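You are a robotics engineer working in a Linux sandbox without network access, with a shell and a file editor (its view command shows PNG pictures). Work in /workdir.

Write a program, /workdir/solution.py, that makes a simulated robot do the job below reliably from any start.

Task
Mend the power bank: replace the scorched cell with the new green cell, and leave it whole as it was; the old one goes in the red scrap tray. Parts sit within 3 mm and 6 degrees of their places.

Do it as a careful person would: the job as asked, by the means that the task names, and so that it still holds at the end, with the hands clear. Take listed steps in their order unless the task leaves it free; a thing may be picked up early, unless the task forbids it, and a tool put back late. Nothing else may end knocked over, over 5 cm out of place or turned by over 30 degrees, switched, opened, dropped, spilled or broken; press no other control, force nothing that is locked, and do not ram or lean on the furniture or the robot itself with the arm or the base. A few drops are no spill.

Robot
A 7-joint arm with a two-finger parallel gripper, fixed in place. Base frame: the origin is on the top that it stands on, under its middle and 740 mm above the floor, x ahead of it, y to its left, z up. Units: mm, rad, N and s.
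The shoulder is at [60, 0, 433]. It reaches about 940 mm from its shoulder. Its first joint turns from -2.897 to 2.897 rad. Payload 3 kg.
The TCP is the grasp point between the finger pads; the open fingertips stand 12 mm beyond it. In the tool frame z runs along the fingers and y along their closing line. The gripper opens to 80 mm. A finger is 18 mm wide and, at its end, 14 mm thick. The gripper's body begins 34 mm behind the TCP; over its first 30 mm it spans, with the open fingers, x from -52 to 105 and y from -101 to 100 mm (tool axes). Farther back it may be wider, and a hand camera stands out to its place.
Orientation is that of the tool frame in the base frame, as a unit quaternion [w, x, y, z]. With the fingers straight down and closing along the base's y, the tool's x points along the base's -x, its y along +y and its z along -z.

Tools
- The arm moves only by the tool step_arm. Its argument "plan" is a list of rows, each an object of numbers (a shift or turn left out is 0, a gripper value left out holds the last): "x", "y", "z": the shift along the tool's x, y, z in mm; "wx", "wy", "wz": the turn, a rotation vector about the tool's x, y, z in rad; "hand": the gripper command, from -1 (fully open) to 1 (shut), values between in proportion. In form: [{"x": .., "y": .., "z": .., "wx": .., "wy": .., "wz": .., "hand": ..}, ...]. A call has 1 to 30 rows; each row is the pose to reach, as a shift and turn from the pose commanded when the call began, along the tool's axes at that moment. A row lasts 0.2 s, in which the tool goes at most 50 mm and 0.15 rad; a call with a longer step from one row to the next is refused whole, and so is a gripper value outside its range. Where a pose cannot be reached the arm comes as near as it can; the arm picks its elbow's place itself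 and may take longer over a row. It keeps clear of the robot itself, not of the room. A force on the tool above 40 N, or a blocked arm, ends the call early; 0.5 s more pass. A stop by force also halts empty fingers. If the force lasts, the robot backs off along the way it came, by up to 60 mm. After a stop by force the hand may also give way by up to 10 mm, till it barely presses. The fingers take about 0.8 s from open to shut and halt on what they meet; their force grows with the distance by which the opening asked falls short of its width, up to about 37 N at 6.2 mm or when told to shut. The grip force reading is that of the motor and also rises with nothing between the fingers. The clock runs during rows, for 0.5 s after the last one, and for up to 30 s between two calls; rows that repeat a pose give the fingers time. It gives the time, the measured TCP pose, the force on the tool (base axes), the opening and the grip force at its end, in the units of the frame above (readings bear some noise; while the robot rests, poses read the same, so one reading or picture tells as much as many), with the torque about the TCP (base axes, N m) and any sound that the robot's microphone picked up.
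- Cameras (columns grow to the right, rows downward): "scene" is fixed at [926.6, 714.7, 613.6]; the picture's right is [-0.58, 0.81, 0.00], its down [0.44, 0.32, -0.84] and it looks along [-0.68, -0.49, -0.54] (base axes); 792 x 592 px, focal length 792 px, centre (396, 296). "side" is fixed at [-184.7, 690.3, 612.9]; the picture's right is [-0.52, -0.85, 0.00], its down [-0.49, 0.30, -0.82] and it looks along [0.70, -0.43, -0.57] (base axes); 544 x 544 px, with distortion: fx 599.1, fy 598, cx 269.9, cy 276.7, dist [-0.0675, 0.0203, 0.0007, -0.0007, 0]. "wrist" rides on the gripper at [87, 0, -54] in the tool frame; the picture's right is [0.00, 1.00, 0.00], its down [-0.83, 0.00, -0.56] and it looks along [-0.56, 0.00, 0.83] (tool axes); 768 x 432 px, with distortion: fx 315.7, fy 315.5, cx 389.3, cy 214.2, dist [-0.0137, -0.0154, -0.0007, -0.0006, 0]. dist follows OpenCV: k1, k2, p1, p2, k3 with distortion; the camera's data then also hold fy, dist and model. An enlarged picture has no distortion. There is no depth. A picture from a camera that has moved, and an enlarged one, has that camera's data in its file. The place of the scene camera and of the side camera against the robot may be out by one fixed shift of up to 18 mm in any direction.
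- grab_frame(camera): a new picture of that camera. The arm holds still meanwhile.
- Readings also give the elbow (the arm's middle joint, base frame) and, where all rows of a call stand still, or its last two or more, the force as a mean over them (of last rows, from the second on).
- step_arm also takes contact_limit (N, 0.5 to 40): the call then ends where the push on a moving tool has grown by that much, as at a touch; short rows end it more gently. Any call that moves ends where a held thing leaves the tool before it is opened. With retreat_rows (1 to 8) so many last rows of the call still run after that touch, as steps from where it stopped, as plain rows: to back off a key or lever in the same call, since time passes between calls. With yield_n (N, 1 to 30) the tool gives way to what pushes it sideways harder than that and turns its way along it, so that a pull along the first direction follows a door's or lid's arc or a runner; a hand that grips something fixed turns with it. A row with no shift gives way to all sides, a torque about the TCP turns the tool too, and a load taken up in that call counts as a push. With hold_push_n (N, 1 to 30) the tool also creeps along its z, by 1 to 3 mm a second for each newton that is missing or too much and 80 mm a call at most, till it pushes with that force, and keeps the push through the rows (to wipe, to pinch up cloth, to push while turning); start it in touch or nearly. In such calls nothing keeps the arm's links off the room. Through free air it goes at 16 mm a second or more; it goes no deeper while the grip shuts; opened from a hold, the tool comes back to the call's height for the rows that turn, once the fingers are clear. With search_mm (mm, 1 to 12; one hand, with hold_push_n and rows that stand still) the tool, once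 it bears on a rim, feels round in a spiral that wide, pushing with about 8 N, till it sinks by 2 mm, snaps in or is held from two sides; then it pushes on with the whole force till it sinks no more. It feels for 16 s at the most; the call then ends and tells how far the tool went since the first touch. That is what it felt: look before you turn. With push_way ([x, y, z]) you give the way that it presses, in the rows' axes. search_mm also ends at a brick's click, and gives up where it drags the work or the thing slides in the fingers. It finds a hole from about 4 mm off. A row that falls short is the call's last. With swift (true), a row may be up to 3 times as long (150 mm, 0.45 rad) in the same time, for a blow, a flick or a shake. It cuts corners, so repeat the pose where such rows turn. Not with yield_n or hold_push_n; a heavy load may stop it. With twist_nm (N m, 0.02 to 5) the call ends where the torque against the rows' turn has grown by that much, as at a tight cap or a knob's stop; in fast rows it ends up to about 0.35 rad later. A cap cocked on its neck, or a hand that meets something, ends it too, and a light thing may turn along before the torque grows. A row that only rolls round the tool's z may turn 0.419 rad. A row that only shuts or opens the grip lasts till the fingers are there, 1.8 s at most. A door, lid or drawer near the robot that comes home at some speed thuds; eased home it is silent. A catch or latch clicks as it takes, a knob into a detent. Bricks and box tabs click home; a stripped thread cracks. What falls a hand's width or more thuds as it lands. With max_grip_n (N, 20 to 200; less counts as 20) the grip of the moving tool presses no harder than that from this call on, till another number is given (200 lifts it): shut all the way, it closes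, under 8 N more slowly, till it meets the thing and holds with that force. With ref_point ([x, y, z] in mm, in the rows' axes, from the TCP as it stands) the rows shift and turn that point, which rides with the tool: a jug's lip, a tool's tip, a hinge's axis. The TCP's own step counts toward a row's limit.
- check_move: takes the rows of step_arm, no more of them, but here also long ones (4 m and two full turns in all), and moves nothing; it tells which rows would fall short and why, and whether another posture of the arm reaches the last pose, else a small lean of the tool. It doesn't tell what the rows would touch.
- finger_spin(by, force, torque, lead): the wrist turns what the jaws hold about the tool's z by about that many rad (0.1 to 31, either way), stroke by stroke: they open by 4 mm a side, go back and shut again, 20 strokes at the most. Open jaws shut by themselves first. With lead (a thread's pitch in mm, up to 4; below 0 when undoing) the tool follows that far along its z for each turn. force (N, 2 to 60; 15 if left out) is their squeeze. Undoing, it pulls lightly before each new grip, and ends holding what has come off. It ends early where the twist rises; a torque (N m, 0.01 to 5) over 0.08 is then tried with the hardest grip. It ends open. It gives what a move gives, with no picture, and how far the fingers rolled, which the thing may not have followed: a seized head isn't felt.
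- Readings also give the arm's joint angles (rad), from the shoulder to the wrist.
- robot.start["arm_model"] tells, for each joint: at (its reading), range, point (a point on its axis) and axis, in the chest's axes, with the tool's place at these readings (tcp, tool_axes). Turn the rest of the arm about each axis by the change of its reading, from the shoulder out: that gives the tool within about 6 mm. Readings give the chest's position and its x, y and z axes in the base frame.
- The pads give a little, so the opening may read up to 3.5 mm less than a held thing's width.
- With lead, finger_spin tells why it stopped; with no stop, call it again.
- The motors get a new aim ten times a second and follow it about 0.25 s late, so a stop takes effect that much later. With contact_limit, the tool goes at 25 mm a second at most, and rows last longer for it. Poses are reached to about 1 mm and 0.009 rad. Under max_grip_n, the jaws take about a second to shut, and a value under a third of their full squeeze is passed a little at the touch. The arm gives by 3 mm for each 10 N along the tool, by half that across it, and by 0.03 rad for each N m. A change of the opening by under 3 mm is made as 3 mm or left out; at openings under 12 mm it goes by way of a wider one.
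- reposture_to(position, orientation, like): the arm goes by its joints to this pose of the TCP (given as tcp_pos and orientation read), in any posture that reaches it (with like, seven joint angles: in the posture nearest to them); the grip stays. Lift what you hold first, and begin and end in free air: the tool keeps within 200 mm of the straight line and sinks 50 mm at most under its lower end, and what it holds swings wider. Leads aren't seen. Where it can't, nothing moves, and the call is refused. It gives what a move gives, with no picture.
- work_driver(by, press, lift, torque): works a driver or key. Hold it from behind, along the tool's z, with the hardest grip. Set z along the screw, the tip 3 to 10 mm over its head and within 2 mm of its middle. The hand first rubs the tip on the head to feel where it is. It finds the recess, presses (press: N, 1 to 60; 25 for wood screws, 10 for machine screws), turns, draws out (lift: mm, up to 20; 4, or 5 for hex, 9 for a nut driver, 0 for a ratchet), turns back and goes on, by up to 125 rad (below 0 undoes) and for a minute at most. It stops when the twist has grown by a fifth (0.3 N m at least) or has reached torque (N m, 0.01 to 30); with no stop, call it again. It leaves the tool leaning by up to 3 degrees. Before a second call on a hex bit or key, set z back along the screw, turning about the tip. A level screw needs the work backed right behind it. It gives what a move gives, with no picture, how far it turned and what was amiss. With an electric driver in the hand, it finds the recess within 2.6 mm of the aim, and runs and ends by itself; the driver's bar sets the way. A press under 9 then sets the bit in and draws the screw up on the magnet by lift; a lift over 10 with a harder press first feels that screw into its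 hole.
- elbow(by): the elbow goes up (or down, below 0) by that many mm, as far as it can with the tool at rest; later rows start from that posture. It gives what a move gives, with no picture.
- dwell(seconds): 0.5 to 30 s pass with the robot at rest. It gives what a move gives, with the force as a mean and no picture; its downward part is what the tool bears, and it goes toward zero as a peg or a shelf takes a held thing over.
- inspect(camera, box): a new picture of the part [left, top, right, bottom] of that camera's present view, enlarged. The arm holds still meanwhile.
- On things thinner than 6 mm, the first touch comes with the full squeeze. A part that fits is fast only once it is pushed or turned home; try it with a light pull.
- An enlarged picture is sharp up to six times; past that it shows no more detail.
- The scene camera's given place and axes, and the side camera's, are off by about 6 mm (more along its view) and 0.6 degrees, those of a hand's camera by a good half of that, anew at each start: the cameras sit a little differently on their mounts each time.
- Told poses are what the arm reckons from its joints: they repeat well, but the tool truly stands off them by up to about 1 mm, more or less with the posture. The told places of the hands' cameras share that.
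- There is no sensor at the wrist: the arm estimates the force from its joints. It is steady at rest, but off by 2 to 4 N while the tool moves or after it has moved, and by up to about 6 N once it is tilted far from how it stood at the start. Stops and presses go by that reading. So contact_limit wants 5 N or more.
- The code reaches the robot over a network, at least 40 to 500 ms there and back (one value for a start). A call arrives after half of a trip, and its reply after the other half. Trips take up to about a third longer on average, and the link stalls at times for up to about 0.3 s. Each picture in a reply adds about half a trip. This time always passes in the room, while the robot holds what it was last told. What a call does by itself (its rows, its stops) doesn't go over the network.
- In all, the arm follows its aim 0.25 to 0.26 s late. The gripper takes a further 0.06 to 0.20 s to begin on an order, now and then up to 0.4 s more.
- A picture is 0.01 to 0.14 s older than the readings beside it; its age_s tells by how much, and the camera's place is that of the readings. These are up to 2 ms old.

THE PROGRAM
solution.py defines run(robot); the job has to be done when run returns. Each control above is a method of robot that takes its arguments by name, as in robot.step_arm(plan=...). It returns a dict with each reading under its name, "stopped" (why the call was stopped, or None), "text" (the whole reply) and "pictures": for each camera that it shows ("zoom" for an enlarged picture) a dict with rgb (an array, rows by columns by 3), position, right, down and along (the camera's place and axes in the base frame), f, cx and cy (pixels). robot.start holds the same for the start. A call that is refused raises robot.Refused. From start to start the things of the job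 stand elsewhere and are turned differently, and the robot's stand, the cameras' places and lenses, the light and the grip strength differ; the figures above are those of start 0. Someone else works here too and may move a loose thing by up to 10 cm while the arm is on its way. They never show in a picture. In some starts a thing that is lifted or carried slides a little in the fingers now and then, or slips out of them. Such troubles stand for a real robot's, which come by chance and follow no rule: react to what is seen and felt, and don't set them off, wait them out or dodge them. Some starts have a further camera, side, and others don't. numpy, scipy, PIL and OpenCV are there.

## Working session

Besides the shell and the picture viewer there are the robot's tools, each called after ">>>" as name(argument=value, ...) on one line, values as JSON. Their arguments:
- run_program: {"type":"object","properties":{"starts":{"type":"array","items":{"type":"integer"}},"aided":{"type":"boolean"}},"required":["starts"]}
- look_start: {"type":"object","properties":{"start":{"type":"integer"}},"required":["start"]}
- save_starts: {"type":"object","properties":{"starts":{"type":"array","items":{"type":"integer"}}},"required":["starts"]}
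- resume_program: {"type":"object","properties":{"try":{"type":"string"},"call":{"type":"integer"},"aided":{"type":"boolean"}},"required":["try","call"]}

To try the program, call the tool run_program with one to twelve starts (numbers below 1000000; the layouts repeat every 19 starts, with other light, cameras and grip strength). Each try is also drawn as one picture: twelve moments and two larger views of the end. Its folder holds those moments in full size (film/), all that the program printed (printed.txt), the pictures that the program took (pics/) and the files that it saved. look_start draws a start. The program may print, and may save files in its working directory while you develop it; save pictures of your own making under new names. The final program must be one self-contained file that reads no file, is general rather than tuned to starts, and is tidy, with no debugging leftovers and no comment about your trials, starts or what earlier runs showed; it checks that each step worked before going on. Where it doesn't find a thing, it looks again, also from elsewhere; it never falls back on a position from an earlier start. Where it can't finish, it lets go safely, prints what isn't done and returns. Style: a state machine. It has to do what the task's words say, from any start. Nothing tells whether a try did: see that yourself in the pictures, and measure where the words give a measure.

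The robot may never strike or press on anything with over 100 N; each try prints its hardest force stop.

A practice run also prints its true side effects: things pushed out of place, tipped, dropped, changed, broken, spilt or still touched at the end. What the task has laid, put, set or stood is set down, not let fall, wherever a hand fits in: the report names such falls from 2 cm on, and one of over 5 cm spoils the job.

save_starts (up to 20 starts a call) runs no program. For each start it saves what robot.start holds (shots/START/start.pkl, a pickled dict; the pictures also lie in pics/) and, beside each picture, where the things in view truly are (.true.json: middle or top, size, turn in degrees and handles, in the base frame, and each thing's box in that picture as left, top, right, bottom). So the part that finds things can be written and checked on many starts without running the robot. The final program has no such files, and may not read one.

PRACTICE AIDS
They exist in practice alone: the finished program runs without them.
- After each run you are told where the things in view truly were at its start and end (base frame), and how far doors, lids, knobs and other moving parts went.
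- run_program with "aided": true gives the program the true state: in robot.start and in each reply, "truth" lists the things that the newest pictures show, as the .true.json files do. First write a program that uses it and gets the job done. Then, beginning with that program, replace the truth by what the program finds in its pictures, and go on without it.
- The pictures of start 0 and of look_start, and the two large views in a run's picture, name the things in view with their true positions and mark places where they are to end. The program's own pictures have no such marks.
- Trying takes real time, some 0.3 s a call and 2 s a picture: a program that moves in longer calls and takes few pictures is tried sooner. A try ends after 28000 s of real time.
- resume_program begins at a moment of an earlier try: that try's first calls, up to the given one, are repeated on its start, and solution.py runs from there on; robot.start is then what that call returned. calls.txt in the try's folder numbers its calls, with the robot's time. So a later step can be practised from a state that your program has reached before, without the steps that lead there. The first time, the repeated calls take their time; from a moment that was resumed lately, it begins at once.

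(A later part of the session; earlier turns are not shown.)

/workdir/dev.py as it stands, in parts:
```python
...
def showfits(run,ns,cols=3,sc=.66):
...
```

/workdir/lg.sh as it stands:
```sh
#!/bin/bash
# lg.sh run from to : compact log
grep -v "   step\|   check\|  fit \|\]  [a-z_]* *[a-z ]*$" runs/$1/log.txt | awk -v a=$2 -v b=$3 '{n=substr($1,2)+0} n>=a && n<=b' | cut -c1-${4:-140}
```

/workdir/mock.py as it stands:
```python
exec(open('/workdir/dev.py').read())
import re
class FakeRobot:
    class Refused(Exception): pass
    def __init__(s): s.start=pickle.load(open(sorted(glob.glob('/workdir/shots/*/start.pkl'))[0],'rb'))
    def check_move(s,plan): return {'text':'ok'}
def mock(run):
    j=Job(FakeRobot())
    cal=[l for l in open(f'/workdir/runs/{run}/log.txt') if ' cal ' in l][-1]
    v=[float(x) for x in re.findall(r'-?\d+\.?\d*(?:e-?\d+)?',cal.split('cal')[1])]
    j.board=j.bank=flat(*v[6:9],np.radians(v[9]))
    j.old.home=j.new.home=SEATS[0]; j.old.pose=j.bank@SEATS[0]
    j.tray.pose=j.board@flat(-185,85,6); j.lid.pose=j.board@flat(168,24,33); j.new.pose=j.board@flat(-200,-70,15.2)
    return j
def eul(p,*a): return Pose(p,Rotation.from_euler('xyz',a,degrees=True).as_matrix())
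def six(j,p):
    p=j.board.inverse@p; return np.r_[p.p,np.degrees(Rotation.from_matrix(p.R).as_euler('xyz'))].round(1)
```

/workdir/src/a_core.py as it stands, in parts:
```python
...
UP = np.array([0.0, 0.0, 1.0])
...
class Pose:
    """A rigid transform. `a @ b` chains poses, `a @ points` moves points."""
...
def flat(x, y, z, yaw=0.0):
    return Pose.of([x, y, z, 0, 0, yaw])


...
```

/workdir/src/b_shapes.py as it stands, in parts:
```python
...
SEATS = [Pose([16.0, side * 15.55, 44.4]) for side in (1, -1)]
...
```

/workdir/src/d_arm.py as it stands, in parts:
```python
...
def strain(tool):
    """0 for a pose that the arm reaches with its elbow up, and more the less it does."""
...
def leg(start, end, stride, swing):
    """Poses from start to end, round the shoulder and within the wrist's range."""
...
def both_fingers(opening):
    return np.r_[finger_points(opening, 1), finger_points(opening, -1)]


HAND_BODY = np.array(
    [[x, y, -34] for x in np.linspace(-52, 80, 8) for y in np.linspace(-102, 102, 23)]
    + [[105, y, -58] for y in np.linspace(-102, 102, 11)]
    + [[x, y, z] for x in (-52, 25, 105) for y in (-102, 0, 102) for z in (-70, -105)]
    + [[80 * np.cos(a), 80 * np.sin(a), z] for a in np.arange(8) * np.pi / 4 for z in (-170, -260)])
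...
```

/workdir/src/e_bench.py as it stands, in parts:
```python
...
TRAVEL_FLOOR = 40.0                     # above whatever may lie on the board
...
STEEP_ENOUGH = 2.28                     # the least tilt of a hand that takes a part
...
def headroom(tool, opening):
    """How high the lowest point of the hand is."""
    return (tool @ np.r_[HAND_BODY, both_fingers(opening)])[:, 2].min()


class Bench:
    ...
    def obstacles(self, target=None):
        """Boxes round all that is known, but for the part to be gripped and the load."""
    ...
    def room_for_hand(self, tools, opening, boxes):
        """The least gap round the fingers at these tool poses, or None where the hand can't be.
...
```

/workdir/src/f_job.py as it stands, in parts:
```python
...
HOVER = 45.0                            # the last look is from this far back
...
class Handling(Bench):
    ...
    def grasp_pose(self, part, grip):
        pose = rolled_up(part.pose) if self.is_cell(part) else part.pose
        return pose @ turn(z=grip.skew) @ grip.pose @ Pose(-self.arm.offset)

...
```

```bash
cd /workdir && cat src/c_vision.py; cat > tmp/a.py <<'E'
exec(open('/workdir/dev.py').read())
showfits('066_start6013',[243,246,249,258,271,275],cols=3,sc=.66)
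E
python3 tmp/a.py
```

```text
# --------------------------------------------------------------------- vision

MAT_COLOUR = np.array([69.0, 92.0, 122.0])      # in neutral light


class Eye:
    """What has been learnt about a camera: its misplacement and colour cast."""

    def __init__(self):
        self.error = Pose()
        self.gain = np.ones(3)


class Picture:
    """One picture, taken as that of a pinhole camera."""

    def __init__(self, data, eye, screens=()):
        self.eye = eye
        self.screens = screens      # solids in the way, each with its pose
        self.raw = cv2.GaussianBlur(data["rgb"].astype(np.float32), (0, 0), 0.8)
        self.size = np.array(self.raw.shape[1::-1])
        self.focal = float(data["f"])
        self.centre = np.array([data["cx"], data["cy"]], float)
        u, _, vt = np.linalg.svd(np.c_[data["right"], data["down"], data["along"]])
        self.told = Pose(data["position"], u @ vt)
        self.develop()

    def develop(self):
        gain = self.eye.gain.astype(np.float32)
        self.rgb = np.minimum(self.raw * gain, 255 * gain.min())
        self.maps = {}

    def balance(self):
        """Learn the camera's colour cast, taking the bluest patches for the board."""
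        patches = cv2.resize(self.raw, None, fx=1 / 8, fy=1 / 8, interpolation=cv2.INTER_AREA)
        blueness = (patches[..., 2] - patches[..., 0]) / (patches.sum(2) + 40)
        mat = np.median(patches[blueness >= np.percentile(blueness, 92)], 0)
        self.eye.gain = MAT_COLOUR / np.maximum(mat, 10)
        self.develop()
        return self

    @property
    def camera(self):
        return self.told @ self.eye.error

    def project(self, points, camera=None):
        local = (camera or self.camera).inverse @ points
        return self.centre + self.focal * local[..., :2] / np.maximum(local[..., 2:], 1)

    def colour(self, name):
        """A map that is near 1 on the named colour and near 0 off it."""
        if name.startswith("not "):
            return 1 - self.colour(name[4:])
        if name not in self.maps:
            total = self.rgb.sum(2) + 40
            r, g, b = (self.rgb[..., k] / total for k in range(3))
            self.maps[name] = np.clip(COLOURS[name](r, g, b, total), 0, 1).astype(np.float32)
        return self.maps[name]

    def colour_at(self, name, points):
        return self.sample(self.colour(name), self.project(points))

    def sample(self, image, pixels):
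        pixels = np.atleast_2d(pixels).astype(np.float32)
        grid = pixels if pixels.ndim == 3 else pixels[None]
        values = cv2.remap(image, grid[..., 0], grid[..., 1], cv2.INTER_LINEAR,
                           borderMode=cv2.BORDER_REPLICATE)
        return values if pixels.ndim == 3 else values[0]

    def shows(self, points, own=()):
        """Which points are in the picture, and not behind the hand or its load."""
        pixels = self.project(points)
        seen = ((pixels >= 2) & (pixels < self.size - 3)).all(-1)
        for solid, pose in self.screens:
            if solid not in own:
                back = pose.inverse
                seen &= ~solid.hides(back @ self.camera.p, back @ points)
        return seen


COLOURS = {
    "blue": lambda r, g, b, total: (b - r) / 0.2,
    "green": lambda r, g, b, total: (g - np.maximum(r, b)) / 0.16,
    "red": lambda r, g, b, total: (r - g - np.maximum(g - b, 0)) / 0.25,
    "orange": lambda r, g, b, total: np.minimum(r - g, 1.5 * (g - b)) / 0.2,
    "brown": lambda r, g, b, total: np.min([r - b, 3 * (g - b), 0.7 - 3.3 * (r - g)], 0) / 0.2,
    "white": lambda r, g, b, total: np.log(total / 150) / 1.7 * np.clip(
        1.3 - 6 * np.maximum(np.abs(r - b), np.abs(g - (r + b) / 2)), 0, 1),
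}


def outline(picture, shape, pose, spacing=1.5):
    """Visible points of a shape's outline: (solid, own points, pixel normals)."""
    eye = pose.inverse @ picture.camera.p
    for solid in shape:
        if solid.colour is None:
            continue
        pixels = picture.project(pose @ solid.points).astype(np.float32)
        order = cv2.convexHull(pixels, returnPoints=False)[:, 0]
        order = np.r_[order, order[0]]
        polygon = solid.points[order]
        along = np.r_[0, np.cumsum(np.linalg.norm(np.diff(polygon, axis=0), axis=1) + 1e-6)]
        marks = np.arange(spacing / 2, along[-1], spacing)
        points = np.stack([np.interp(marks, along, polygon[:, k]) for k in range(3)], 1)
        sides = np.diff(pixels[order], axis=0)[np.searchsorted(along, marks) - 1]
        normals = unit(sides[:, ::-1] * [1, -1] + 1e-9)
        seen = picture.shows(pose @ points, shape)
        backed = np.zeros(len(points), bool)
        for other in shape:
            if other is not solid:
                seen &= ~other.hides(eye, points)
                if solid.faint or other.colour == solid.colour:
                    backed |= other.hides(eye, 2 * points - eye)
        seen &= backed == solid.faint
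        if seen.any():
            yield solid, points[seen], normals[seen]


Edges = namedtuple("Edges", "picture points pixels normals scale found")
Fit = namedtuple("Fit", "pose support")


def find_edges(picture, shape, pose, reach):
    """Look across the outline, `reach` to each side, for where the colour ends."""
    for solid, points, normals in outline(picture, shape, pose):
        world = pose @ points
        scale = picture.focal / (picture.camera.inverse @ world)[:, 2]
        rows = np.arange(len(points))

        def profiles(image, middles, steps):
            return picture.sample(image, middles[:, None] + steps[:, None] * normals[:, None])

        count = np.ceil(reach * scale.mean()) + 1
        steps = np.arange(-count - 2, count + 3)
        values = profiles(picture.colour(solid.colour), picture.project(world), steps)
        drop = (values[:, :-4] + values[:, 1:-3] - values[:, 3:-1] - values[:, 4:]) / 2
        best = np.argmax(drop * (1 - 0.5 * (steps[2:-2] / count) ** 2), 1)
        found = drop[rows, best] > 0.1
        pixels = picture.project(world) + steps[best + 2, None] * normals

        # A colour map spreads into dark surroundings; the plain picture doesn't.
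        rgb = profiles(picture.rgb, pixels, np.arange(-4.0, 5.0))
        profile = np.einsum("nsc,nc->ns", rgb, rgb[:, :2].sum(1) - rgb[:, -2:].sum(1))
        slope = profile[:, :-2] - profile[:, 2:]
        best = 1 + np.argmax(slope[:, 1:-1], 1)
        a, b, c = (slope[rows, best + k] for k in (-1, 0, 1))
        shift = best - 3 + np.clip((a - c) / np.minimum(2 * (a - 2 * b + c), -1e-6), -1, 1)
        pixels += shift[:, None] * normals
        found &= ((pixels > 2) & (pixels < picture.size - 3)).all(1)
        yield Edges(picture, points, pixels, normals, scale, found)


def edge_errors(edges, pose):
    """How far each edge that was found lies off the outline."""
    return np.concatenate([np.zeros(0)] + [
        (((e.picture.project(pose @ e.points) - e.pixels) * e.normals).sum(1) / e.scale)[e.found]
        for e in edges])


def fit_shape(pictures, shape, guess, freedom, reach=6.0):
    """Fit a shape's outline to pictures.

    `freedom` tells how far the pose may be off the guess along and about its
    own axes; six more numbers do the same for the camera's error, which is then
    fitted along with it. The support is the share of the outline that is borne
    out, in the picture where that is least.
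    """
    free = np.flatnonzero(freedom)
    spread = np.array(freedom, float)[free]
    eye = pictures[0].eye
    error = eye.error

    def moved(v):
        change = np.zeros(12)
        change[free] = v * spread
        eye.error = error @ Pose.of(change[6:])
        return guess @ Pose.of(change[:6])

    v = np.zeros(len(free))
    for width in reach * np.array([1, 1, 0.6, 0.35, 0.2, 0, 0]):
        width = max(width, 1.0)
        edges = [e for p in pictures for e in find_edges(p, shape, moved(v), width)]
        for _ in range(3):
            errors = edge_errors(edges, moved(v))
            slopes = np.stack([edge_errors(edges, moved(v + 1e-3 * d)) - errors
                               for d in np.eye(len(v))], 1) / 1e-3
            weights = 1 / (errors ** 2 + (width / 4) ** 2) / (1 + (errors / width * 2) ** 4) / 4
            v -= np.linalg.solve(slopes.T @ (slopes * weights[:, None]) + np.eye(len(v)),
                                 slopes.T @ (errors * weights) + v)
    return Fit(moved(v), min(support(p, shape, moved(v)) for p in pictures))


def support(picture, shape, pose):
    """The share of the outline along which the picture has the right edge."""
    edges = list(find_edges(picture, shape, pose, 1.5))
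    total = sum(len(e.points) for e in edges)
    if total < 20:
        return 0.0
    slack = 0.45 + 1 / edges[0].scale.mean()
    return float((np.abs(edge_errors(edges, pose)) < slack).sum() / total)


def has_colours(picture, shape, pose):
    """Whether each piece of the shape shows its colour well inside its outline."""
    for solid in shape:
        if solid.colour and not solid.faint:
            points = pose @ (0.6 * solid.points + 0.4 * solid.points.mean(0))
            if np.percentile(picture.colour_at(solid.colour, points), 75) < 0.4:
                return False
    return True


class Plan:
    """Pictures redrawn as seen from straight above, for things at one level."""

    def __init__(self, pictures, frame, half_size, level, pitch):
        self.frame, self.pitch = frame, pitch
        xs, ys = np.meshgrid(*(np.arange(-half, half, pitch) for half in half_size))
        self.points = frame.at_height(level) @ np.dstack([xs, ys, 0 * xs])
        self.sources = [(picture, picture.project(self.points),
                         picture.shows(self.points.reshape(-1, 3)).reshape(xs.shape))
                        for picture in pictures]

    def colour(self, name):
        return np.mean([picture.sample(picture.colour(name), pixels) * seen
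                        for picture, pixels, seen in self.sources], 0)

    def stamp(self, points, radius):
        """The footprint of level points, as a mask round the origin."""
        mask = np.zeros((2 * radius + 1, 2 * radius + 1), np.uint8)
        hull = cv2.convexHull(np.round((points[:, :2] / self.pitch + radius) * 8).astype(np.int32))
        return cv2.fillConvexPoly(mask, hull, 1, shift=3).astype(np.float32)

    def spot(self, shape, allowed, count=4):
        """Likely level poses of a shape as (score, pose), the best first."""
        solids = [solid for solid in shape if solid.colour and not solid.faint]
        rim = max(2, int(round(8 / self.pitch)))
        extent = max(np.hypot(*solid.points[:, :2].T).max() for solid in solids)
        radius = int(extent / self.pitch) + rim + 1
        maps = {solid.colour: self.colour(solid.colour) for solid in solids}
        disc = cv2.getStructuringElement(cv2.MORPH_ELLIPSE, (2 * rim + 1, 2 * rim + 1))
        yaws = np.arange(0, np.pi * len(maps), np.pi / 18)
        scores = []
        for yaw in yaws:
            score = 0
            for name, image in maps.items():
                body = np.max([self.stamp(turn(z=yaw) @ solid.points, radius)
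                               for solid in solids if solid.colour == name], 0)
                border = cv2.dilate(body, disc) - body
                weight = 1 if name == solids[0].colour else 0.25
                score += weight * cv2.filter2D(image, -1, body / body.sum() - border / border.sum(),
                                               borderType=cv2.BORDER_CONSTANT)
            scores.append(score)
        best, which = np.max(scores, 0) * allowed, np.argmax(scores, 0)
        found = []
        for _ in range(count):
            peak = np.unravel_index(np.argmax(best), best.shape)
            if best[peak] < 0.25:
                break
            pose = flat(*self.points[peak], self.frame.yaw + yaws[which[peak]])
            found.append((float(best[peak]), pose))
            best[np.linalg.norm(self.points - self.points[peak], axis=2) < 0.45 * extent] = 0
        return found


def spot_closed_bank(picture):
    """Rough poses of white lids that have the blue board all round them."""
    plan = Plan([picture], flat(300, 0, 0), (650, 850), LID_HOME.p[2] - 8, 4.0)
    blue = (plan.colour("blue") > 0.4).astype(np.float32)
    surround = np.zeros((71, 71), np.float32)
    cv2.circle(surround, (35, 35), 29, 1.0, 10)
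    allowed = cv2.filter2D(blue, -1, surround / surround.sum()) > 0.45
    return [pose.at_height(LID_HOME.p[2]) for _, pose in plan.spot(LID, allowed)]


def darkness(picture, points, percentile):
    """By what share the darkest of the points are darker than most."""
    grey = picture.sample(picture.raw, picture.project(points)).sum(1) + 1
    return 1 - np.percentile(grey, percentile) / np.median(grey)


def has_strap_face(picture, pose):
    """Whether the strap shows a plain top, or a hole in its socket, as it should in this pose."""
    facing = pose.R[:, 2] @ unit(picture.camera.p - pose.p)
    if facing > 0.5:
        return darkness(picture, pose @ box_points((-5, -12, 0), (5, 12, 0), 1), 1) < 0.55
    socket = pose @ box_points((-4, -4, -15.7), (4, 4, -15.7), 0.7)
    return facing > -0.7 or darkness(picture, socket, 3) > 0.35


def has_lid_face(picture, pose):
    """Whether the lid shows a plain top, or a bright rim round its hollow, as it should."""
    facing = pose.R[:, 2] @ unit(picture.camera.p - pose.p)
    z = 0 if facing > 0 else -LID_DEPTH
    lines = [[[x, side * y, z] for y in np.arange(21.5, 31, 0.5)]
             for x in range(-45, 46, 5) for side in (1, -1)]
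    grey = picture.sample(picture.raw, picture.project(pose @ lines)).sum(2) + 1
    hollow = np.median(grey[:, :9].min(1) / grey[:, 9:].max(1)) < 0.87
    return abs(facing) < 0.5 or hollow == (facing < 0)


def face_lid(picture, pose):
    """The lid's pose turned so that its print lies toward +x, or None if unclear."""
    patch = box_points((13, -14, 0), (30, 14, 0), 0.7)
    ink = [darkness(picture, pose @ way @ patch, 6) for way in (Pose(), HALF_TURN)]
    if max(ink) < 0.03 + 1.5 * min(ink):
        return None
    return pose if ink[0] > ink[1] else pose @ HALF_TURN
```

View /workdir/tmp/m.png

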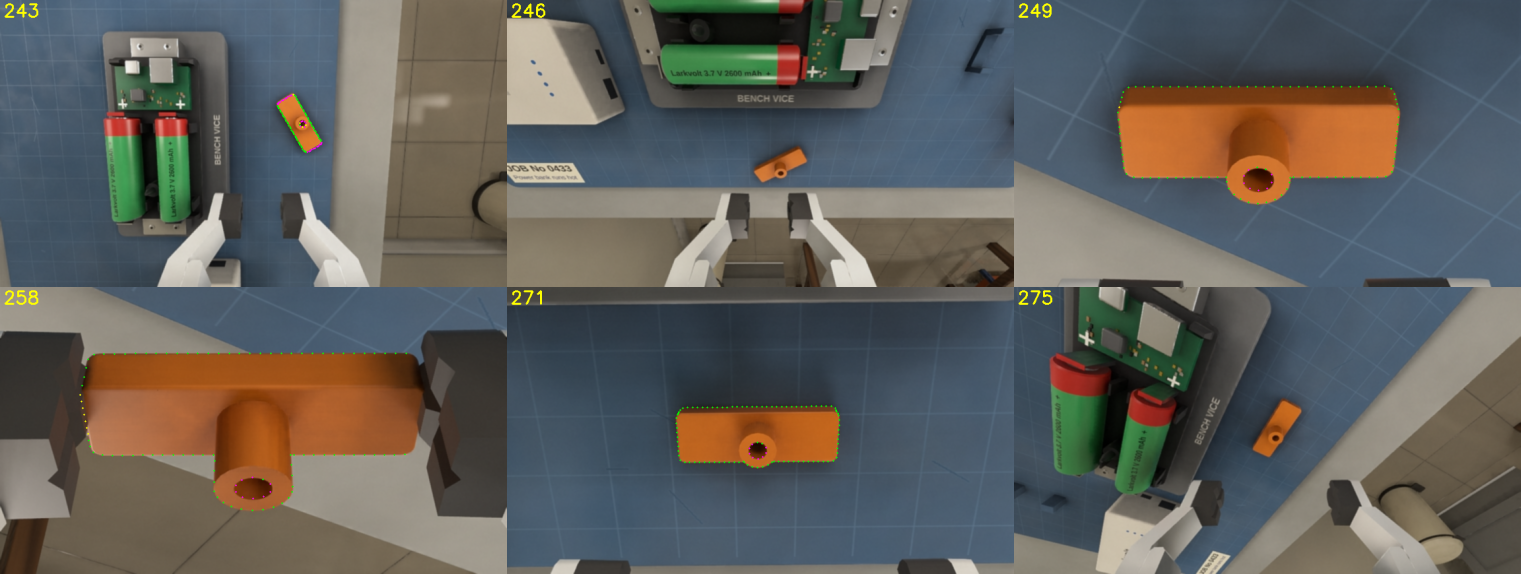

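```bash
cd /workdir && cat > tmp/a.py <<'E'
exec(open('/workdir/mock.py').read())
j=mock('066_start6013')
j.tray.pose=j.board@flat(-234.9,7,6,np.radians(93)); j.old.pose=j.board@flat(-234.9,7,19,np.radians(93)); j.new.pose=j.bank@SEATS[0]
j.arm.offset=np.array([0,-1.34,1.4])
def opts(part):
    arm,boxes=j.arm,j.obstacles(part); out=[]
    for grip in part.grips:
        grasp=j.grasp_pose(part,grip)
        if grasp.tilt<STEEP_ENOUGH: continue
        hover = grasp @ Pose([0, 0, -HOVER]); hover += UP * max(TRAVEL_FLOOR + 2 - headroom(hover, arm.width), 0)
        tools = [pose @ Pose(arm.offset) for pose in [hover] + leg(hover, grasp, 8, 1)]
        gap = j.room_for_hand(tools, grip.opening, boxes)
        fingers=tools[-1]@both_fingers(grip.opening); body=tools[-1]@HAND_BODY
        out.append((round(grip.cost,2),round(grasp.tilt,2),None if gap is None else round(float(gap),2),round(fingers[:,2].min()-j.board.p[2]-6,2),round(body[:,2].min()-j.board.p[2]-6,2),round(strain(grasp),2)))
    return out
for p in [eul([-11.78,84.27,4.57],179.93,.1,89.84),eul([-11.78,84.27,6],180,0,89.84),eul([-13.16,103.89,6],180,0,121.24)]:
    j.strap.pose=j.board@p
    o=opts(j.strap); print(len(o)); 
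    for x in o[:400]:
        if x[2] is not None or x[0]>9: print('  ',x)
E
python3 tmp/a.py | head -150
```

```text
114
   (np.float64(9.14), np.float64(2.79), None, np.float64(-0.02), np.float64(18.49), np.float64(2.78))
   (np.float64(9.14), np.float64(2.79), None, np.float64(-0.02), np.float64(28.18), 0.0)
   (np.float64(9.14), np.float64(2.79), None, np.float64(-0.02), np.float64(28.38), np.float64(2.43))
   (np.float64(9.14), np.float64(2.79), None, np.float64(-0.02), np.float64(18.78), 0.0)
   (np.float64(9.28), np.float64(2.86), None, np.float64(0.03), np.float64(24.27), np.float64(2.58))
   (np.float64(9.28), np.float64(2.86), None, np.float64(0.03), np.float64(32.1), 0.0)
   (np.float64(9.28), np.float64(2.86), None, np.float64(0.03), np.float64(32.29), np.float64(2.25))
   (np.float64(9.28), np.float64(2.86), None, np.float64(0.03), np.float64(24.56), 0.0)
   (np.float64(9.42), np.float64(2.93), None, np.float64(0.09), np.float64(29.94), np.float64(2.39))
   (np.float64(9.42), np.float64(2.93), None, np.float64(0.09), np.float64(35.87), 0.0)
   (np.float64(9.42), np.float64(2.93), None, np.float64(0.1), np.float64(36.06), np.float64(2.07))
   (np.float64(9.42), np.float64(2.93), None, np.float64(0.1), np.float64(30.22), 0.0)
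   (np.float64(9.56), np.float64(3.0), None, np.float64(0.16), np.float64(35.47), np.float64(2.09))
   (np.float64(9.56), np.float64(3.0), None, np.float64(0.16), np.float64(39.47), 0.0)
   (np.float64(9.56), np.float64(3.0), None, np.float64(0.16), np.float64(39.65), np.float64(1.88))
   (np.float64(9.56), np.float64(3.0), None, np.float64(0.16), np.float64(35.74), 0.0)
   (np.float64(9.7), np.float64(3.07), None, np.float64(0.23), np.float64(40.83), np.float64(1.78))
   (np.float64(9.7), np.float64(3.07), None, np.float64(0.23), np.float64(42.89), 0.0)
   (np.float64(9.7), np.float64(3.07), None, np.float64(0.24), np.float64(43.05), np.float64(1.7))
   (np.float64(9.7), np.float64(3.07), None, np.float64(0.24), np.float64(41.1), 0.0)
   (np.float64(9.84), np.float64(3.14), None, np.float64(0.31), np.float64(46.0), np.float64(1.46))
   (np.float64(9.84), np.float64(3.14), None, np.float64(0.31), np.float64(46.1), 0.0)
   (np.float64(9.84), np.float64(3.14), 0.95, np.float64(0.32), np.float64(46.23), np.float64(1.51))
   (np.float64(9.84), np.float64(3.14), None, np.float64(0.32), np.float64(46.24), 0.0)
114
   (np.float64(8.16), np.float64(2.3), 3.92, np.float64(1.31), np.float64(-0.11), 0.0)
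   (np.float64(8.3), np.float64(2.37), 3.91, np.float64(1.3), np.float64(4.29), 0.0)
   (np.float64(8.44), np.float64(2.44), 3.93, np.float64(1.31), np.float64(8.69), 0.0)
   (np.float64(8.58), np.float64(2.51), 3.97, np.float64(1.32), np.float64(-3.47), np.float64(3.61))
   (np.float64(8.58), np.float64(2.51), 3.97, np.float64(1.32), np.float64(13.06), 0.0)
   (np.float64(8.72), np.float64(2.58), 4.04, np.float64(1.35), np.float64(2.47), np.float64(3.4))
   (np.float64(8.72), np.float64(2.58), 4.04, np.float64(1.35), np.float64(17.38), 0.0)
   (np.float64(8.86), np.float64(2.65), 4.13, np.float64(1.38), np.float64(8.41), np.float64(3.19))
   (np.float64(8.86), np.float64(2.65), 4.13, np.float64(1.38), np.float64(21.63), 0.0)
   (np.float64(8.98), np.float64(3.14), 1.47, np.float64(0.49), np.float64(46.38), np.float64(1.47))
   (np.float64(8.98), np.float64(3.14), 1.47, np.float64(0.49), np.float64(46.42), np.float64(1.49))
   (np.float64(9.0), np.float64(2.72), 4.24, np.float64(1.41), np.float64(14.33), np.float64(2.98))
   (np.float64(9.0), np.float64(2.72), 4.24, np.float64(1.41), np.float64(25.79), 0.0)
   (np.float64(9.14), np.float64(2.79), 4.38, np.float64(1.46), np.float64(20.19), np.float64(2.78))
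   (np.float64(9.14), np.float64(2.79), 4.38, np.float64(1.46), np.float64(29.84), 0.0)
   (np.float64(9.14), np.float64(2.79), None, np.float64(1.46), np.float64(29.84), np.float64(2.43))
   (np.float64(9.14), np.float64(2.79), None, np.float64(1.46), np.float64(20.19), 0.0)
   (np.float64(9.28), np.float64(2.86), 4.54, np.float64(1.51), np.float64(25.97), np.float64(2.58))
   (np.float64(9.28), np.float64(2.86), 4.54, np.float64(1.51), np.float64(33.75), 0.0)
   (np.float64(9.28), np.float64(2.86), None, np.float64(1.51), np.float64(33.75), np.float64(2.25))
   (np.float64(9.28), np.float64(2.86), None, np.float64(1.51), np.float64(25.97), 0.0)
   (np.float64(9.42), np.float64(2.93), 4.72, np.float64(1.57), np.float64(31.64), np.float64(2.38))
   (np.float64(9.42), np.float64(2.93), 4.72, np.float64(1.57), np.float64(37.52), 0.0)
   (np.float64(9.42), np.float64(2.93), 4.72, np.float64(1.57), np.float64(37.52), np.float64(2.07))
   (np.float64(9.42), np.float64(2.93), None, np.float64(1.57), np.float64(31.64), 0.0)
   (np.float64(9.56), np.float64(3.0), 4.93, np.float64(1.64), np.float64(37.16), np.float64(2.08))
   (np.float64(9.56), np.float64(3.0), 4.93, np.float64(1.64), np.float64(41.11), 0.0)
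   (np.float64(9.56), np.float64(3.0), 4.93, np.float64(1.64), np.float64(41.11), np.float64(1.89))
   (np.float64(9.56), np.float64(3.0), None, np.float64(1.64), np.float64(37.16), 0.0)
   (np.float64(9.7), np.float64(3.07), 5.15, np.float64(1.72), np.float64(42.52), np.float64(1.77))
   (np.float64(9.7), np.float64(3.07), 5.15, np.float64(1.72), np.float64(44.52), 0.0)
   (np.float64(9.7), np.float64(3.07), 5.15, np.float64(1.72), np.float64(44.52), np.float64(1.7))
   (np.float64(9.7), np.float64(3.07), None, np.float64(1.72), np.float64(42.52), 0.0)
   (np.float64(9.84), np.float64(3.14), None, np.float64(1.8), np.float64(47.68), np.float64(1.45))
   (np.float64(9.84), np.float64(3.14), None, np.float64(1.8), np.float64(47.73), 0.0)
   (np.float64(9.84), np.float64(3.14), 5.39, np.float64(1.8), np.float64(47.73), np.float64(1.51))
   (np.float64(9.84), np.float64(3.14), None, np.float64(1.8), np.float64(47.68), 0.0)
114
   (np.float64(8.3), np.float64(2.37), 3.91, np.float64(1.3), np.float64(4.29), 0.0)
   (np.float64(8.44), np.float64(2.44), 3.93, np.float64(1.31), np.float64(8.69), 0.0)
   (np.float64(8.58), np.float64(2.51), 3.97, np.float64(1.32), np.float64(13.06), 0.0)
   (np.float64(8.72), np.float64(2.58), 4.04, np.float64(1.35), np.float64(2.47), np.float64(2.5))
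   (np.float64(8.72), np.float64(2.58), 4.04, np.float64(1.35), np.float64(17.38), 0.0)
   (np.float64(8.86), np.float64(2.65), 4.13, np.float64(1.38), np.float64(8.41), np.float64(2.18))
   (np.float64(8.86), np.float64(2.65), 4.13, np.float64(1.38), np.float64(21.63), 0.0)
   (np.float64(8.98), np.float64(3.14), 1.47, np.float64(0.49), np.float64(46.38), 0.0)
   (np.float64(8.98), np.float64(3.14), 1.47, np.float64(0.49), np.float64(46.42), 0.0)
   (np.float64(9.0), np.float64(2.72), 4.24, np.float64(1.41), np.float64(14.33), np.float64(1.86))
   (np.float64(9.0), np.float64(2.72), 4.24, np.float64(1.41), np.float64(25.79), 0.0)
   (np.float64(9.14), np.float64(2.79), 4.38, np.float64(1.46), np.float64(20.19), np.float64(1.54))
   (np.float64(9.14), np.float64(2.79), 4.38, np.float64(1.46), np.float64(29.84), 0.0)
   (np.float64(9.14), np.float64(2.79), None, np.float64(1.46), np.float64(29.84), np.float64(0.81))
   (np.float64(9.14), np.float64(2.79), None, np.float64(1.46), np.float64(20.19), 0.0)
   (np.float64(9.28), np.float64(2.86), 4.54, np.float64(1.51), np.float64(25.97), np.float64(1.21))
   (np.float64(9.28), np.float64(2.86), 4.54, np.float64(1.51), np.float64(33.75), 0.0)
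   (np.float64(9.28), np.float64(2.86), None, np.float64(1.51), np.float64(33.75), np.float64(0.64))
   (np.float64(9.28), np.float64(2.86), None, np.float64(1.51), np.float64(25.97), 0.0)
   (np.float64(9.42), np.float64(2.93), 4.72, np.float64(1.57), np.float64(31.64), np.float64(0.88))
   (np.float64(9.42), np.float64(2.93), 4.72, np.float64(1.57), np.float64(37.52), 0.0)
   (np.float64(9.42), np.float64(2.93), None, np.float64(1.57), np.float64(37.52), np.float64(0.47))
   (np.float64(9.42), np.float64(2.93), None, np.float64(1.57), np.float64(31.64), 0.0)
   (np.float64(9.56), np.float64(3.0), 4.93, np.float64(1.64), np.float64(37.16), np.float64(0.55))
   (np.float64(9.56), np.float64(3.0), 4.93, np.float64(1.64), np.float64(41.11), 0.0)
   (np.float64(9.56), np.float64(3.0), 4.93, np.float64(1.64), np.float64(41.11), np.float64(0.3))
   (np.float64(9.56), np.float64(3.0), None, np.float64(1.64), np.float64(37.16), 0.0)
   (np.float64(9.7), np.float64(3.07), 5.15, np.float64(1.72), np.float64(42.52), np.float64(0.22))
   (np.float64(9.7), np.float64(3.07), 5.15, np.float64(1.72), np.float64(44.52), 0.0)
   (np.float64(9.7), np.float64(3.07), 5.15, np.float64(1.72), np.float64(44.52), np.float64(0.13))
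   (np.float64(9.7), np.float64(3.07), None, np.float64(1.72), np.float64(42.52), 0.0)
   (np.float64(9.84), np.float64(3.14), 5.39, np.float64(1.8), np.float64(47.68), 0.0)
   (np.float64(9.84), np.float64(3.14), 0.96, np.float64(1.8), np.float64(47.73), 0.0)
   (np.float64(9.84), np.float64(3.14), 5.39, np.float64(1.8), np.float64(47.73), 0.0)
   (np.float64(9.84), np.float64(3.14), None, np.float64(1.8), np.float64(47.68), 0.0)
```

```bash
cd /workdir && cat resume_tail.py; cat devtail.py; cat build.sh; cat ed.py; sed -n 1,101p src/a_core.py
```

```text
# ---- resume harness: state after the old cell is in the tray
def _setup(j, run):
    v = [float(x) for x in re.findall(r'-?\d+\.?\d*(?:e-?\d+)?', run)]
    j.arm.eye.error = Pose.of(np.array(v[:6]) * [1, 1, 1, 1e-3, 1e-3, 1e-3]); j.arm.eye.gain = np.array(v[10:13])
    j.board = j.bank = flat(*v[6:9], np.radians(v[9]))
    j.old.home = j.new.home = SEATS[0]
    j.tray.pose = j.board @ flat(-185, 85, 6); j.old.pose = j.board @ flat(-185, 85, 19.2)
    j.lid.pose = j.board @ flat(168, 24, 33.1); j.strap.pose = j.board @ flat(11, 72, 21.7, np.pi / 2)
    j.new.pose = j.board @ flat(*NEW[:2], 15.2, np.radians(NEW[2]))
_run = run
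def run(robot):
    r0 = robot.dwell(seconds=0.5); r0["pictures"] = robot.grab_frame(camera="wrist")["pictures"]; robot.start = r0
    def survey(self):
        _setup(self, CAL); return BEGIN(self)
    Job.survey = survey
    _run(robot)
BEGIN = lambda j: "insert_new_cell"


# ---- dev instrumentation (not part of the final program)
import warnings; warnings.simplefilter("ignore", UserWarning)
import functools, pickle, traceback, time as _time
np.set_printoptions(suppress=True, precision=2, linewidth=200)
_log = open("log.txt", "w"); _n = [0]; _job = [None]
def L(*a):
    print(f"[{_n[0]}]", *a, file=_log, flush=True)
def _six(p):
    j = _job[0]
    if j is not None and j.board is not None: p = j.board.inverse @ p
    return np.r_[p.p, np.degrees(Rotation.from_matrix(p.R).as_euler("xyz"))].round(2).tolist()
DROPS = {}; HAZARD = 0.05; SALT = 0; STOP_AFTER = None
_dropped = Counter(); _rng = [None]
def _drop_row(k):
    part = _job[0].arm.load
    if part is None or "contact_limit" in k or "hand" in k["plan"][0] or len(k["plan"]) < 2: return None
    if _dropped[part.name] >= DROPS.get(part.name, 0): return None
    moved = np.linalg.norm(np.diff([[0, 0, 0]] + [[q["x"], q["y"], q["z"]] for q in k["plan"]], axis=0), axis=1)
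    for row, d in enumerate(moved):
        if d > 5 and _rng[0].random() < HAZARD * d / 20:
            _dropped[part.name] += 1
            return row
class _Robot:
    def __init__(s, r): s.r = r; s.start = r.start; s.Refused = r.Refused
    def __getattr__(s, name):
        f = getattr(s.r, name)
        def call(**k):
            _n[0] += 1
            row = _drop_row(k) if name == "step_arm" else None
            if row is None: r = f(**k)
            else:
                arm = _job[0].arm; plan = [dict(q) for q in k["plan"][:row + 3]]
                plan += [dict(plan[-1]) for _ in range(row + 3 - len(plan))]
                for q in plan[row:]: q["hand"] = float(1 - 2 * min(arm.width + 20, 80) / 80)
                f(plan=plan)
                if arm.load.name == "lid": f(plan=[{"z": -20.0}, {"z": -40.0}])
                r = dict(f(plan=[{"hand": 1.0}])); r["stopped"] = "injected"
                L("DROP", arm.load.name, "row", row, "of", len(k["plan"]))
            if name == "step_arm":
                extra = [x[:150] for x in r["text"].split("\n") if not x.startswith(("time_s", "tcp_pos", "orientation", "contact_force", "torque", "grip_w", "grasp_f", "joint a", "elbow", "chest", "joints allow", "mean f", "stops so"))]
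                L("   step", len(k["plan"]), {a: b for a, b in k.items() if a != "plan"} or "", "t", r["time_s"], r["tcp_pos"], "F", r["contact_force"], "T", r["torque"], "w", r["grip_width"], extra or "", "Q", r["text"].split("joint angles: ")[1].split("\n")[0], "E", r["text"].split("elbow: ")[1].split("\n")[0], "S %.2f" % strain(_job[0].arm.aim))
            elif name == "check_move" and "short" in r["text"]: L("   check", r["text"][:150])
            tr = {t["name"]: (t.get("centre"), t["yaw"], t.get("tilt")) for t in r.get("truth") or [] if t["name"] not in ("blue job board", "power bank leaflet", "red scrap tray")}
            if name == "inspect":
                new = {a: b for a, b in tr.items() if _seen.get(a) != b}; _seen.update(tr)
                if new: L("   TRUTH", new)
            return r
        return call
_fit = fit_shape
def fit_shape(pictures, shape, guess, freedom, reach=6.0):
    f = _fit(pictures, shape, guess, freedom, reach)
    L("  fit", shape[0].colour, [getattr(p, "n", 0) for p in pictures], _six(f.pose), "sup %.2f" % f.support)
    _fits.append(([getattr(p, "n", 0) for p in pictures], [(s.points, s.colour, s.faint) for s in shape], f.pose.six, guess.six, f.support, pictures[0].eye.error.six, pictures[0].eye.gain))
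    return f
_seen = {}; _fits = []; _screens = {}
_look = Arm.look
def _look2(self, points=None):
    p = _look(self, points); p.n = _n[0]
    _screens[p.n] = [(s.points, q.six) for s, q in p.screens]
    return p
Arm.look = _look2
def _trace(cls, name):
    f = getattr(cls, name)
    @functools.wraps(f)
    def g(self, *a, **k):
        L(name.upper() if name in Job.STEPS else " " + name, *[x.name for x in a if isinstance(x, Part)])
        try: r = f(self, *a, **k)
        except Setback as e:
            if name in Job.STEPS: L("SETBACK", e)
            raise
        except Exception:
            if name in Job.STEPS: L("EXCEPTION", traceback.format_exc())
            raise
        if name == "measure_hold": L("  hold", self.arm.hold.p.round(2), np.degrees(Rotation.from_matrix((self.arm.hold @ HAND_DOWN).R).as_euler("xyz")))
        if name == "calibrate": L("  cal", self.arm.eye.error.six * [1, 1, 1, 1e3, 1e3, 1e3], self.bank.p, np.degrees(self.bank.yaw), self.arm.eye.gain)
        if name == "draw_old_cell": L("  offset", self.arm.offset, "side", self.old.home.p[1])
        if name == "pull_off": L("  home", a[0].home.six.round(3))
        if name in ("tray_is_filled", "cells_match"): L("  " + name + " ->", r)
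        if name == "approach": L("  grip", r.pose.six.round(2), np.round(r[1:], 2))
        if name == "find": L("  found", a[0].name, _six(a[0].pose))
        if name == "carry": L("  carry ->", r, _six(a[0]))
        return r
    setattr(cls, name, g)
for _k in list(Job.STEPS) + ["measure_hold", "draw_old_cell", "approach", "grasp", "take", "park", "find", "confirm", "sight_bank", "pull_off", "tray_is_filled", "cells_match", "set_down", "back_off", "find_bank", "press_home", "study", "carry", "unwind", "look_round"]:
    if hasattr(Job, _k): _trace(Job, _k)
FLIP = False; END = None
_take = Job.take
def _take2(self, part):
    if END is not None and part is self.lid and not _dropped["end"]:
        _dropped["end"] = 1; g = part.grips; x = _rng[0].choice(END); L("END grip", x)
        part.grips = [q for q in g if abs(q.pose.p[0] - x) < 0.1]
        try: return _take(self, part)
        finally: part.grips = g
    return _take(self, part)
Job.take = _take2
_park = Job.park
def _park2(self):
    arm = self.arm
    if FLIP and arm.load is self.lid and not _dropped["flip"]:
        _dropped["flip"] = 1; g = _rng[0]
        shift = self.bank.R @ [g.uniform(0, 40), g.uniform(20, 30) * (1 if g.random() < 0.75 else -1), 0]
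        arm.follow(arm.aim.at_height(max(arm.aim.p[2], 86))); arm.follow(arm.aim + shift); L("DROP lid flip", shift)
        arm.release(80); arm.follow(arm.aim + UP * 60)
        raise Setback("the lid has left the fingers")
    return _park(self)
Job.park = _park2
def run(robot):
    j = _job[0] = Job(_Robot(robot))
    _rng[0] = np.random.default_rng([SALT, int(robot.start["pictures"]["wrist"]["rgb"].sum())])
    try: j.run()
    except Exception: L(traceback.format_exc()); print(traceback.format_exc()[-600:])
    pickle.dump((_fits, _screens), open("fits.pkl", "wb"))
#!/bin/bash
cd /workdir; cat src/[a-y]_*.py > solution.py; [ "$1" = final ] || cat devtail.py >> solution.py; python3 -m py_compile solution.py && wc -l solution.py
def sub(f,a,b):
    f='/workdir/'+f; s=open(f).read(); assert s.count(a)==1,(f,a,s.count(a)); open(f,'w').write(s.replace(a,b))
def between(f,a,b,new):
    f='/workdir/'+f; s=open(f).read(); i=s.index(a); j=s.index(b,i) if b else len(s); open(f,'w').write(s[:i]+new+s[j:])
A,B,V,D,E,J,T='src/a_core.py','src/b_shapes.py','src/c_vision.py','src/d_arm.py','src/e_bench.py','src/f_job.py','devtail.py'
"""Mend the power bank: swap its scorched cell for the new green one.

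Lengths are in mm, angles in rad, forces in N. The bank frame has its origin
on the table under the middle of the lid, x away from the USB end and z up.
"""
import re
from collections import Counter, namedtuple
from contextlib import suppress
from itertools import product

import cv2
import numpy as np
from scipy.spatial import ConvexHull
from scipy.spatial.transform import Rotation

UP = np.array([0.0, 0.0, 1.0])


# ---------------------------------------------------------------- rigid poses

class Pose:
    """A rigid transform. `a @ b` chains poses, `a @ points` moves points."""

    def __init__(self, p=(0, 0, 0), R=None):
        self.p = np.array(p, float)
        self.R = np.eye(3) if R is None else np.array(R, float)

    @classmethod
    def of(cls, six):
        """The pose of a shift followed by a rotation vector."""
        return cls(six[:3], cv2.Rodrigues(np.array(six[3:6], float))[0])

    def __matmul__(self, other):
        if isinstance(other, Pose):
            return Pose(self.R @ other.p + self.p, self.R @ other.R)
        return np.asarray(other, float) @ self.R.T + self.p

    def __add__(self, shift):
        return Pose(self.p + shift, self.R)

    @property
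    def inverse(self):
        return Pose(-self.R.T @ self.p, self.R.T)

    @property
    def six(self):
        return np.r_[self.p, Rotation.from_matrix(self.R).as_rotvec()]

    @property
    def yaw(self):
        return np.arctan2(self.R[1, 0], self.R[0, 0])

    @property
    def tilt(self):
        return np.arccos(np.clip(self.R[2, 2], -1, 1))

    def at_height(self, z):
        return Pose([self.p[0], self.p[1], z], self.R)


def turn(x=0.0, y=0.0, z=0.0):
    return Pose.of([0, 0, 0, x, y, z])


def flat(x, y, z, yaw=0.0):
    return Pose.of([x, y, z, 0, 0, yaw])


def wrap(angle, period=2 * np.pi):
    return (angle + period / 2) % period - period / 2


def unit(v):
    return v / np.linalg.norm(v, axis=-1, keepdims=True)


def span(a, b):
    """The level distance between two points."""
    return float(np.hypot(a[0] - b[0], a[1] - b[1]))


def angle_between(a, b):
    return np.arccos(np.clip((np.trace(a.R.T @ b.R) - 1) / 2, -1, 1))


def box_points(low, high, spacing=10.0):
    axes = [np.linspace(a, b, int((b - a) / spacing) + 2) for a, b in zip(low, high)]
    return np.stack(np.meshgrid(*axes), -1).reshape(-1, 3)


def corners(low, high):
    return np.array(list(product(*zip(low, high))), float)


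def cheapest_first(options):
    """The choices of (cost, choice) pairs."""
    return [choice for _, choice in sorted(options, key=lambda option: option[0])]


HAND_DOWN = turn(y=np.pi)       # fingers down, the hand camera looking along +x
HALF_TURN = turn(z=np.pi)
```

```bash
cd /workdir && ./lg.sh 066_start6019 0 2000 150 | sed -n '/FIT_STRAP/,$p' | head -40; echo; ./lg.sh 066_start6006 0 2000 150 | grep -B12 -A8 SETBACK | head -80; echo;  ./lg.sh 066_start6020 0 2000 150 | grep -B8 -A8 SETBACK | head -80
```

```text
[150] FIT_STRAP
[153]   found strap [0.35, 71.79, 21.7, 0.0, 0.0, 89.8]
[155]   grip [0.   0.   3.6  0.   3.14 0.  ] [47. 60.  0.  0.]
[166]   hold [0.06 0.21 5.13] [-4.68  0.36  1.9 ]
[169]   hold [-0.85 -1.14  4.82] [-4.84  0.57  1.45]
[169]   carry -> True [30.11, 0.1, 60.81, 0.05, 1.05, -0.09]
[180]   found strap [31.66, -0.36, 60.81, 0.0, 0.0, 1.39]
[180] SETBACK the strap is not in its place
[180] FIT_STRAP
[183]   found strap [31.37, 0.15, 60.81, 0.0, 0.0, 1.43]
[186]   found strap [31.25, 0.14, 60.81, 0.0, 0.0, 1.44]
[186] FIT_LID
[189]   found lid [168.56, 23.93, 33.1, 0.0, 0.0, 0.06]
[191]   grip [  0.     0.   -10.     0.     3.14   0.  ] [58.6 74.   0.   0. ]
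[202]   hold [ 0.49 -1.25 -9.76] [ 0.12  0.4  -0.1 ]
[205]   hold [ 0.26 -1.09 -9.85] [ 0.07  0.45 -0.1 ]
[205]   carry -> True [0.09, -0.4, 63.05, 0.13, 0.13, -0.01]
[210]   hold [  0.4   -1.02 -10.34] [ 0.05  0.29 -0.11]
[220]   found lid [0.12, 0.1, 63.05, 0.0, 0.0, 0.15]
[220] FINAL_CHECK
[223]   found scrap tray [-184.78, 85.14, 6.0, 0.0, 0.0, -0.02]
[223]   tray_is_filled -> True
[226]   found lid [0.56, -0.01, 63.05, 0.0, 0.0, 0.14]

[145]   found new cell [16.44, 16.13, 44.4, 0.0, 0.0, 0.1]
[148]   cells_match -> True
[148] FIT_STRAP
[151]   found strap [0.64, 72.36, 21.7, 0.0, 0.0, 90.6]
[153]   grip [0.   0.   3.6  0.   3.14 0.  ] [47. 60.  0.  0.]
[163]   hold [-1.19 -0.29  5.06] [ 2.57  0.56 -0.81]
[166]   hold [-1.16  1.05  5.21] [ 2.86  0.61 -0.72]
[166]   carry -> True [30.2, -0.04, 60.24, 0.06, 0.52, 0.35]
[177]   found strap [31.3, 0.54, 60.24, 0.0, 0.0, -0.5]
[177] FIT_LID
[180]   found lid [167.65, 23.32, 33.1, 0.0, 0.0, -0.06]
[182]   grip [  0.     0.   -10.     0.     3.14   0.  ] [58.6 74.   0.   0. ]
[183] SETBACK the lid is not where it was expected
[184] FIT_LID
[191]   found lid [200.52, 86.91, 45.59, -30.97, 0.2, -4.82]
[193]   grip [-38.     0.     1.     0.     3.14   0.  ] [58.6  74.    2.13  0.  ]
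[194] SETBACK the lid is not where it was expected
[195] FIT_LID
[202]   found lid [199.83, 80.79, 33.1, 0.0, 0.0, -5.08]
[204]   grip [  0.     0.   -10.     0.     3.14   0.  ] [58.6 74.   0.   0. ]
[214]   hold [ 0.15  1.37 -9.62] [ 0.21 -0.19 -0.09]
[217]   hold [-0.11  1.06 -9.5 ] [ 0.34 -0.27  0.01]
[217]   carry -> True [-0.14, -0.04, 62.71, -0.14, -0.16, -0.1]
[228]   found lid [0.13, 0.39, 62.71, 0.0, 0.0, 0.04]
[228] FINAL_CHECK

[106]   carry -> True [-185.0, 85.0, 19.2, 0.0, 0.0, 0.01]
[113] SCRAP_OLD_CELL
[116]   found scrap tray [-184.53, 85.03, 6.0, 0.0, 0.0, 0.01]
[116]   tray_is_filled -> True
[116] INSERT_NEW_CELL
[119]   found new cell [-234.95, -49.08, 15.22, 0.0, 0.0, 102.75]
[121]   grip [-4.   -1.98  9.31  0.    3.12  0.33] [17.   24.    0.82  0.  ]
[131]   hold [-4.34  1.37 12.53] [0.   0.2  0.05]
[134] SETBACK a pose is out of reach
[135] INSERT_NEW_CELL
[137]   carry -> False [16.0, 15.55, 44.4, -22.0, 0.0, 0.0]
[140]   hold [-3.73 -0.33 12.24] [ 0.    0.23 -0.05]
[140]   carry -> True [-72.0, 96.0, 15.22, 0.0, 0.0, 0.0]
[146] SETBACK the new cell has to be gripped anew
[150] INSERT_NEW_CELL
[153]   found new cell [-72.76, 97.72, 15.22, 0.0, 0.0, -0.06]
[155]   grip [-4.    0.    7.    0.    3.14  0.  ] [17. 32.  0.  0.]
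[166]   hold [-5.16 -0.3   9.51] [ 0.    0.07 -0.04]
[169]   hold [-4.93 -0.08  9.3 ] [0.   0.11 0.13]
[169]   carry -> True [16.0, 15.55, 44.4, -22.0, 0.0, 0.0]
[175] INSERT_NEW_CELL
[178]   found new cell [16.13, 15.87, 44.4, 0.0, 0.0, 0.07]
```

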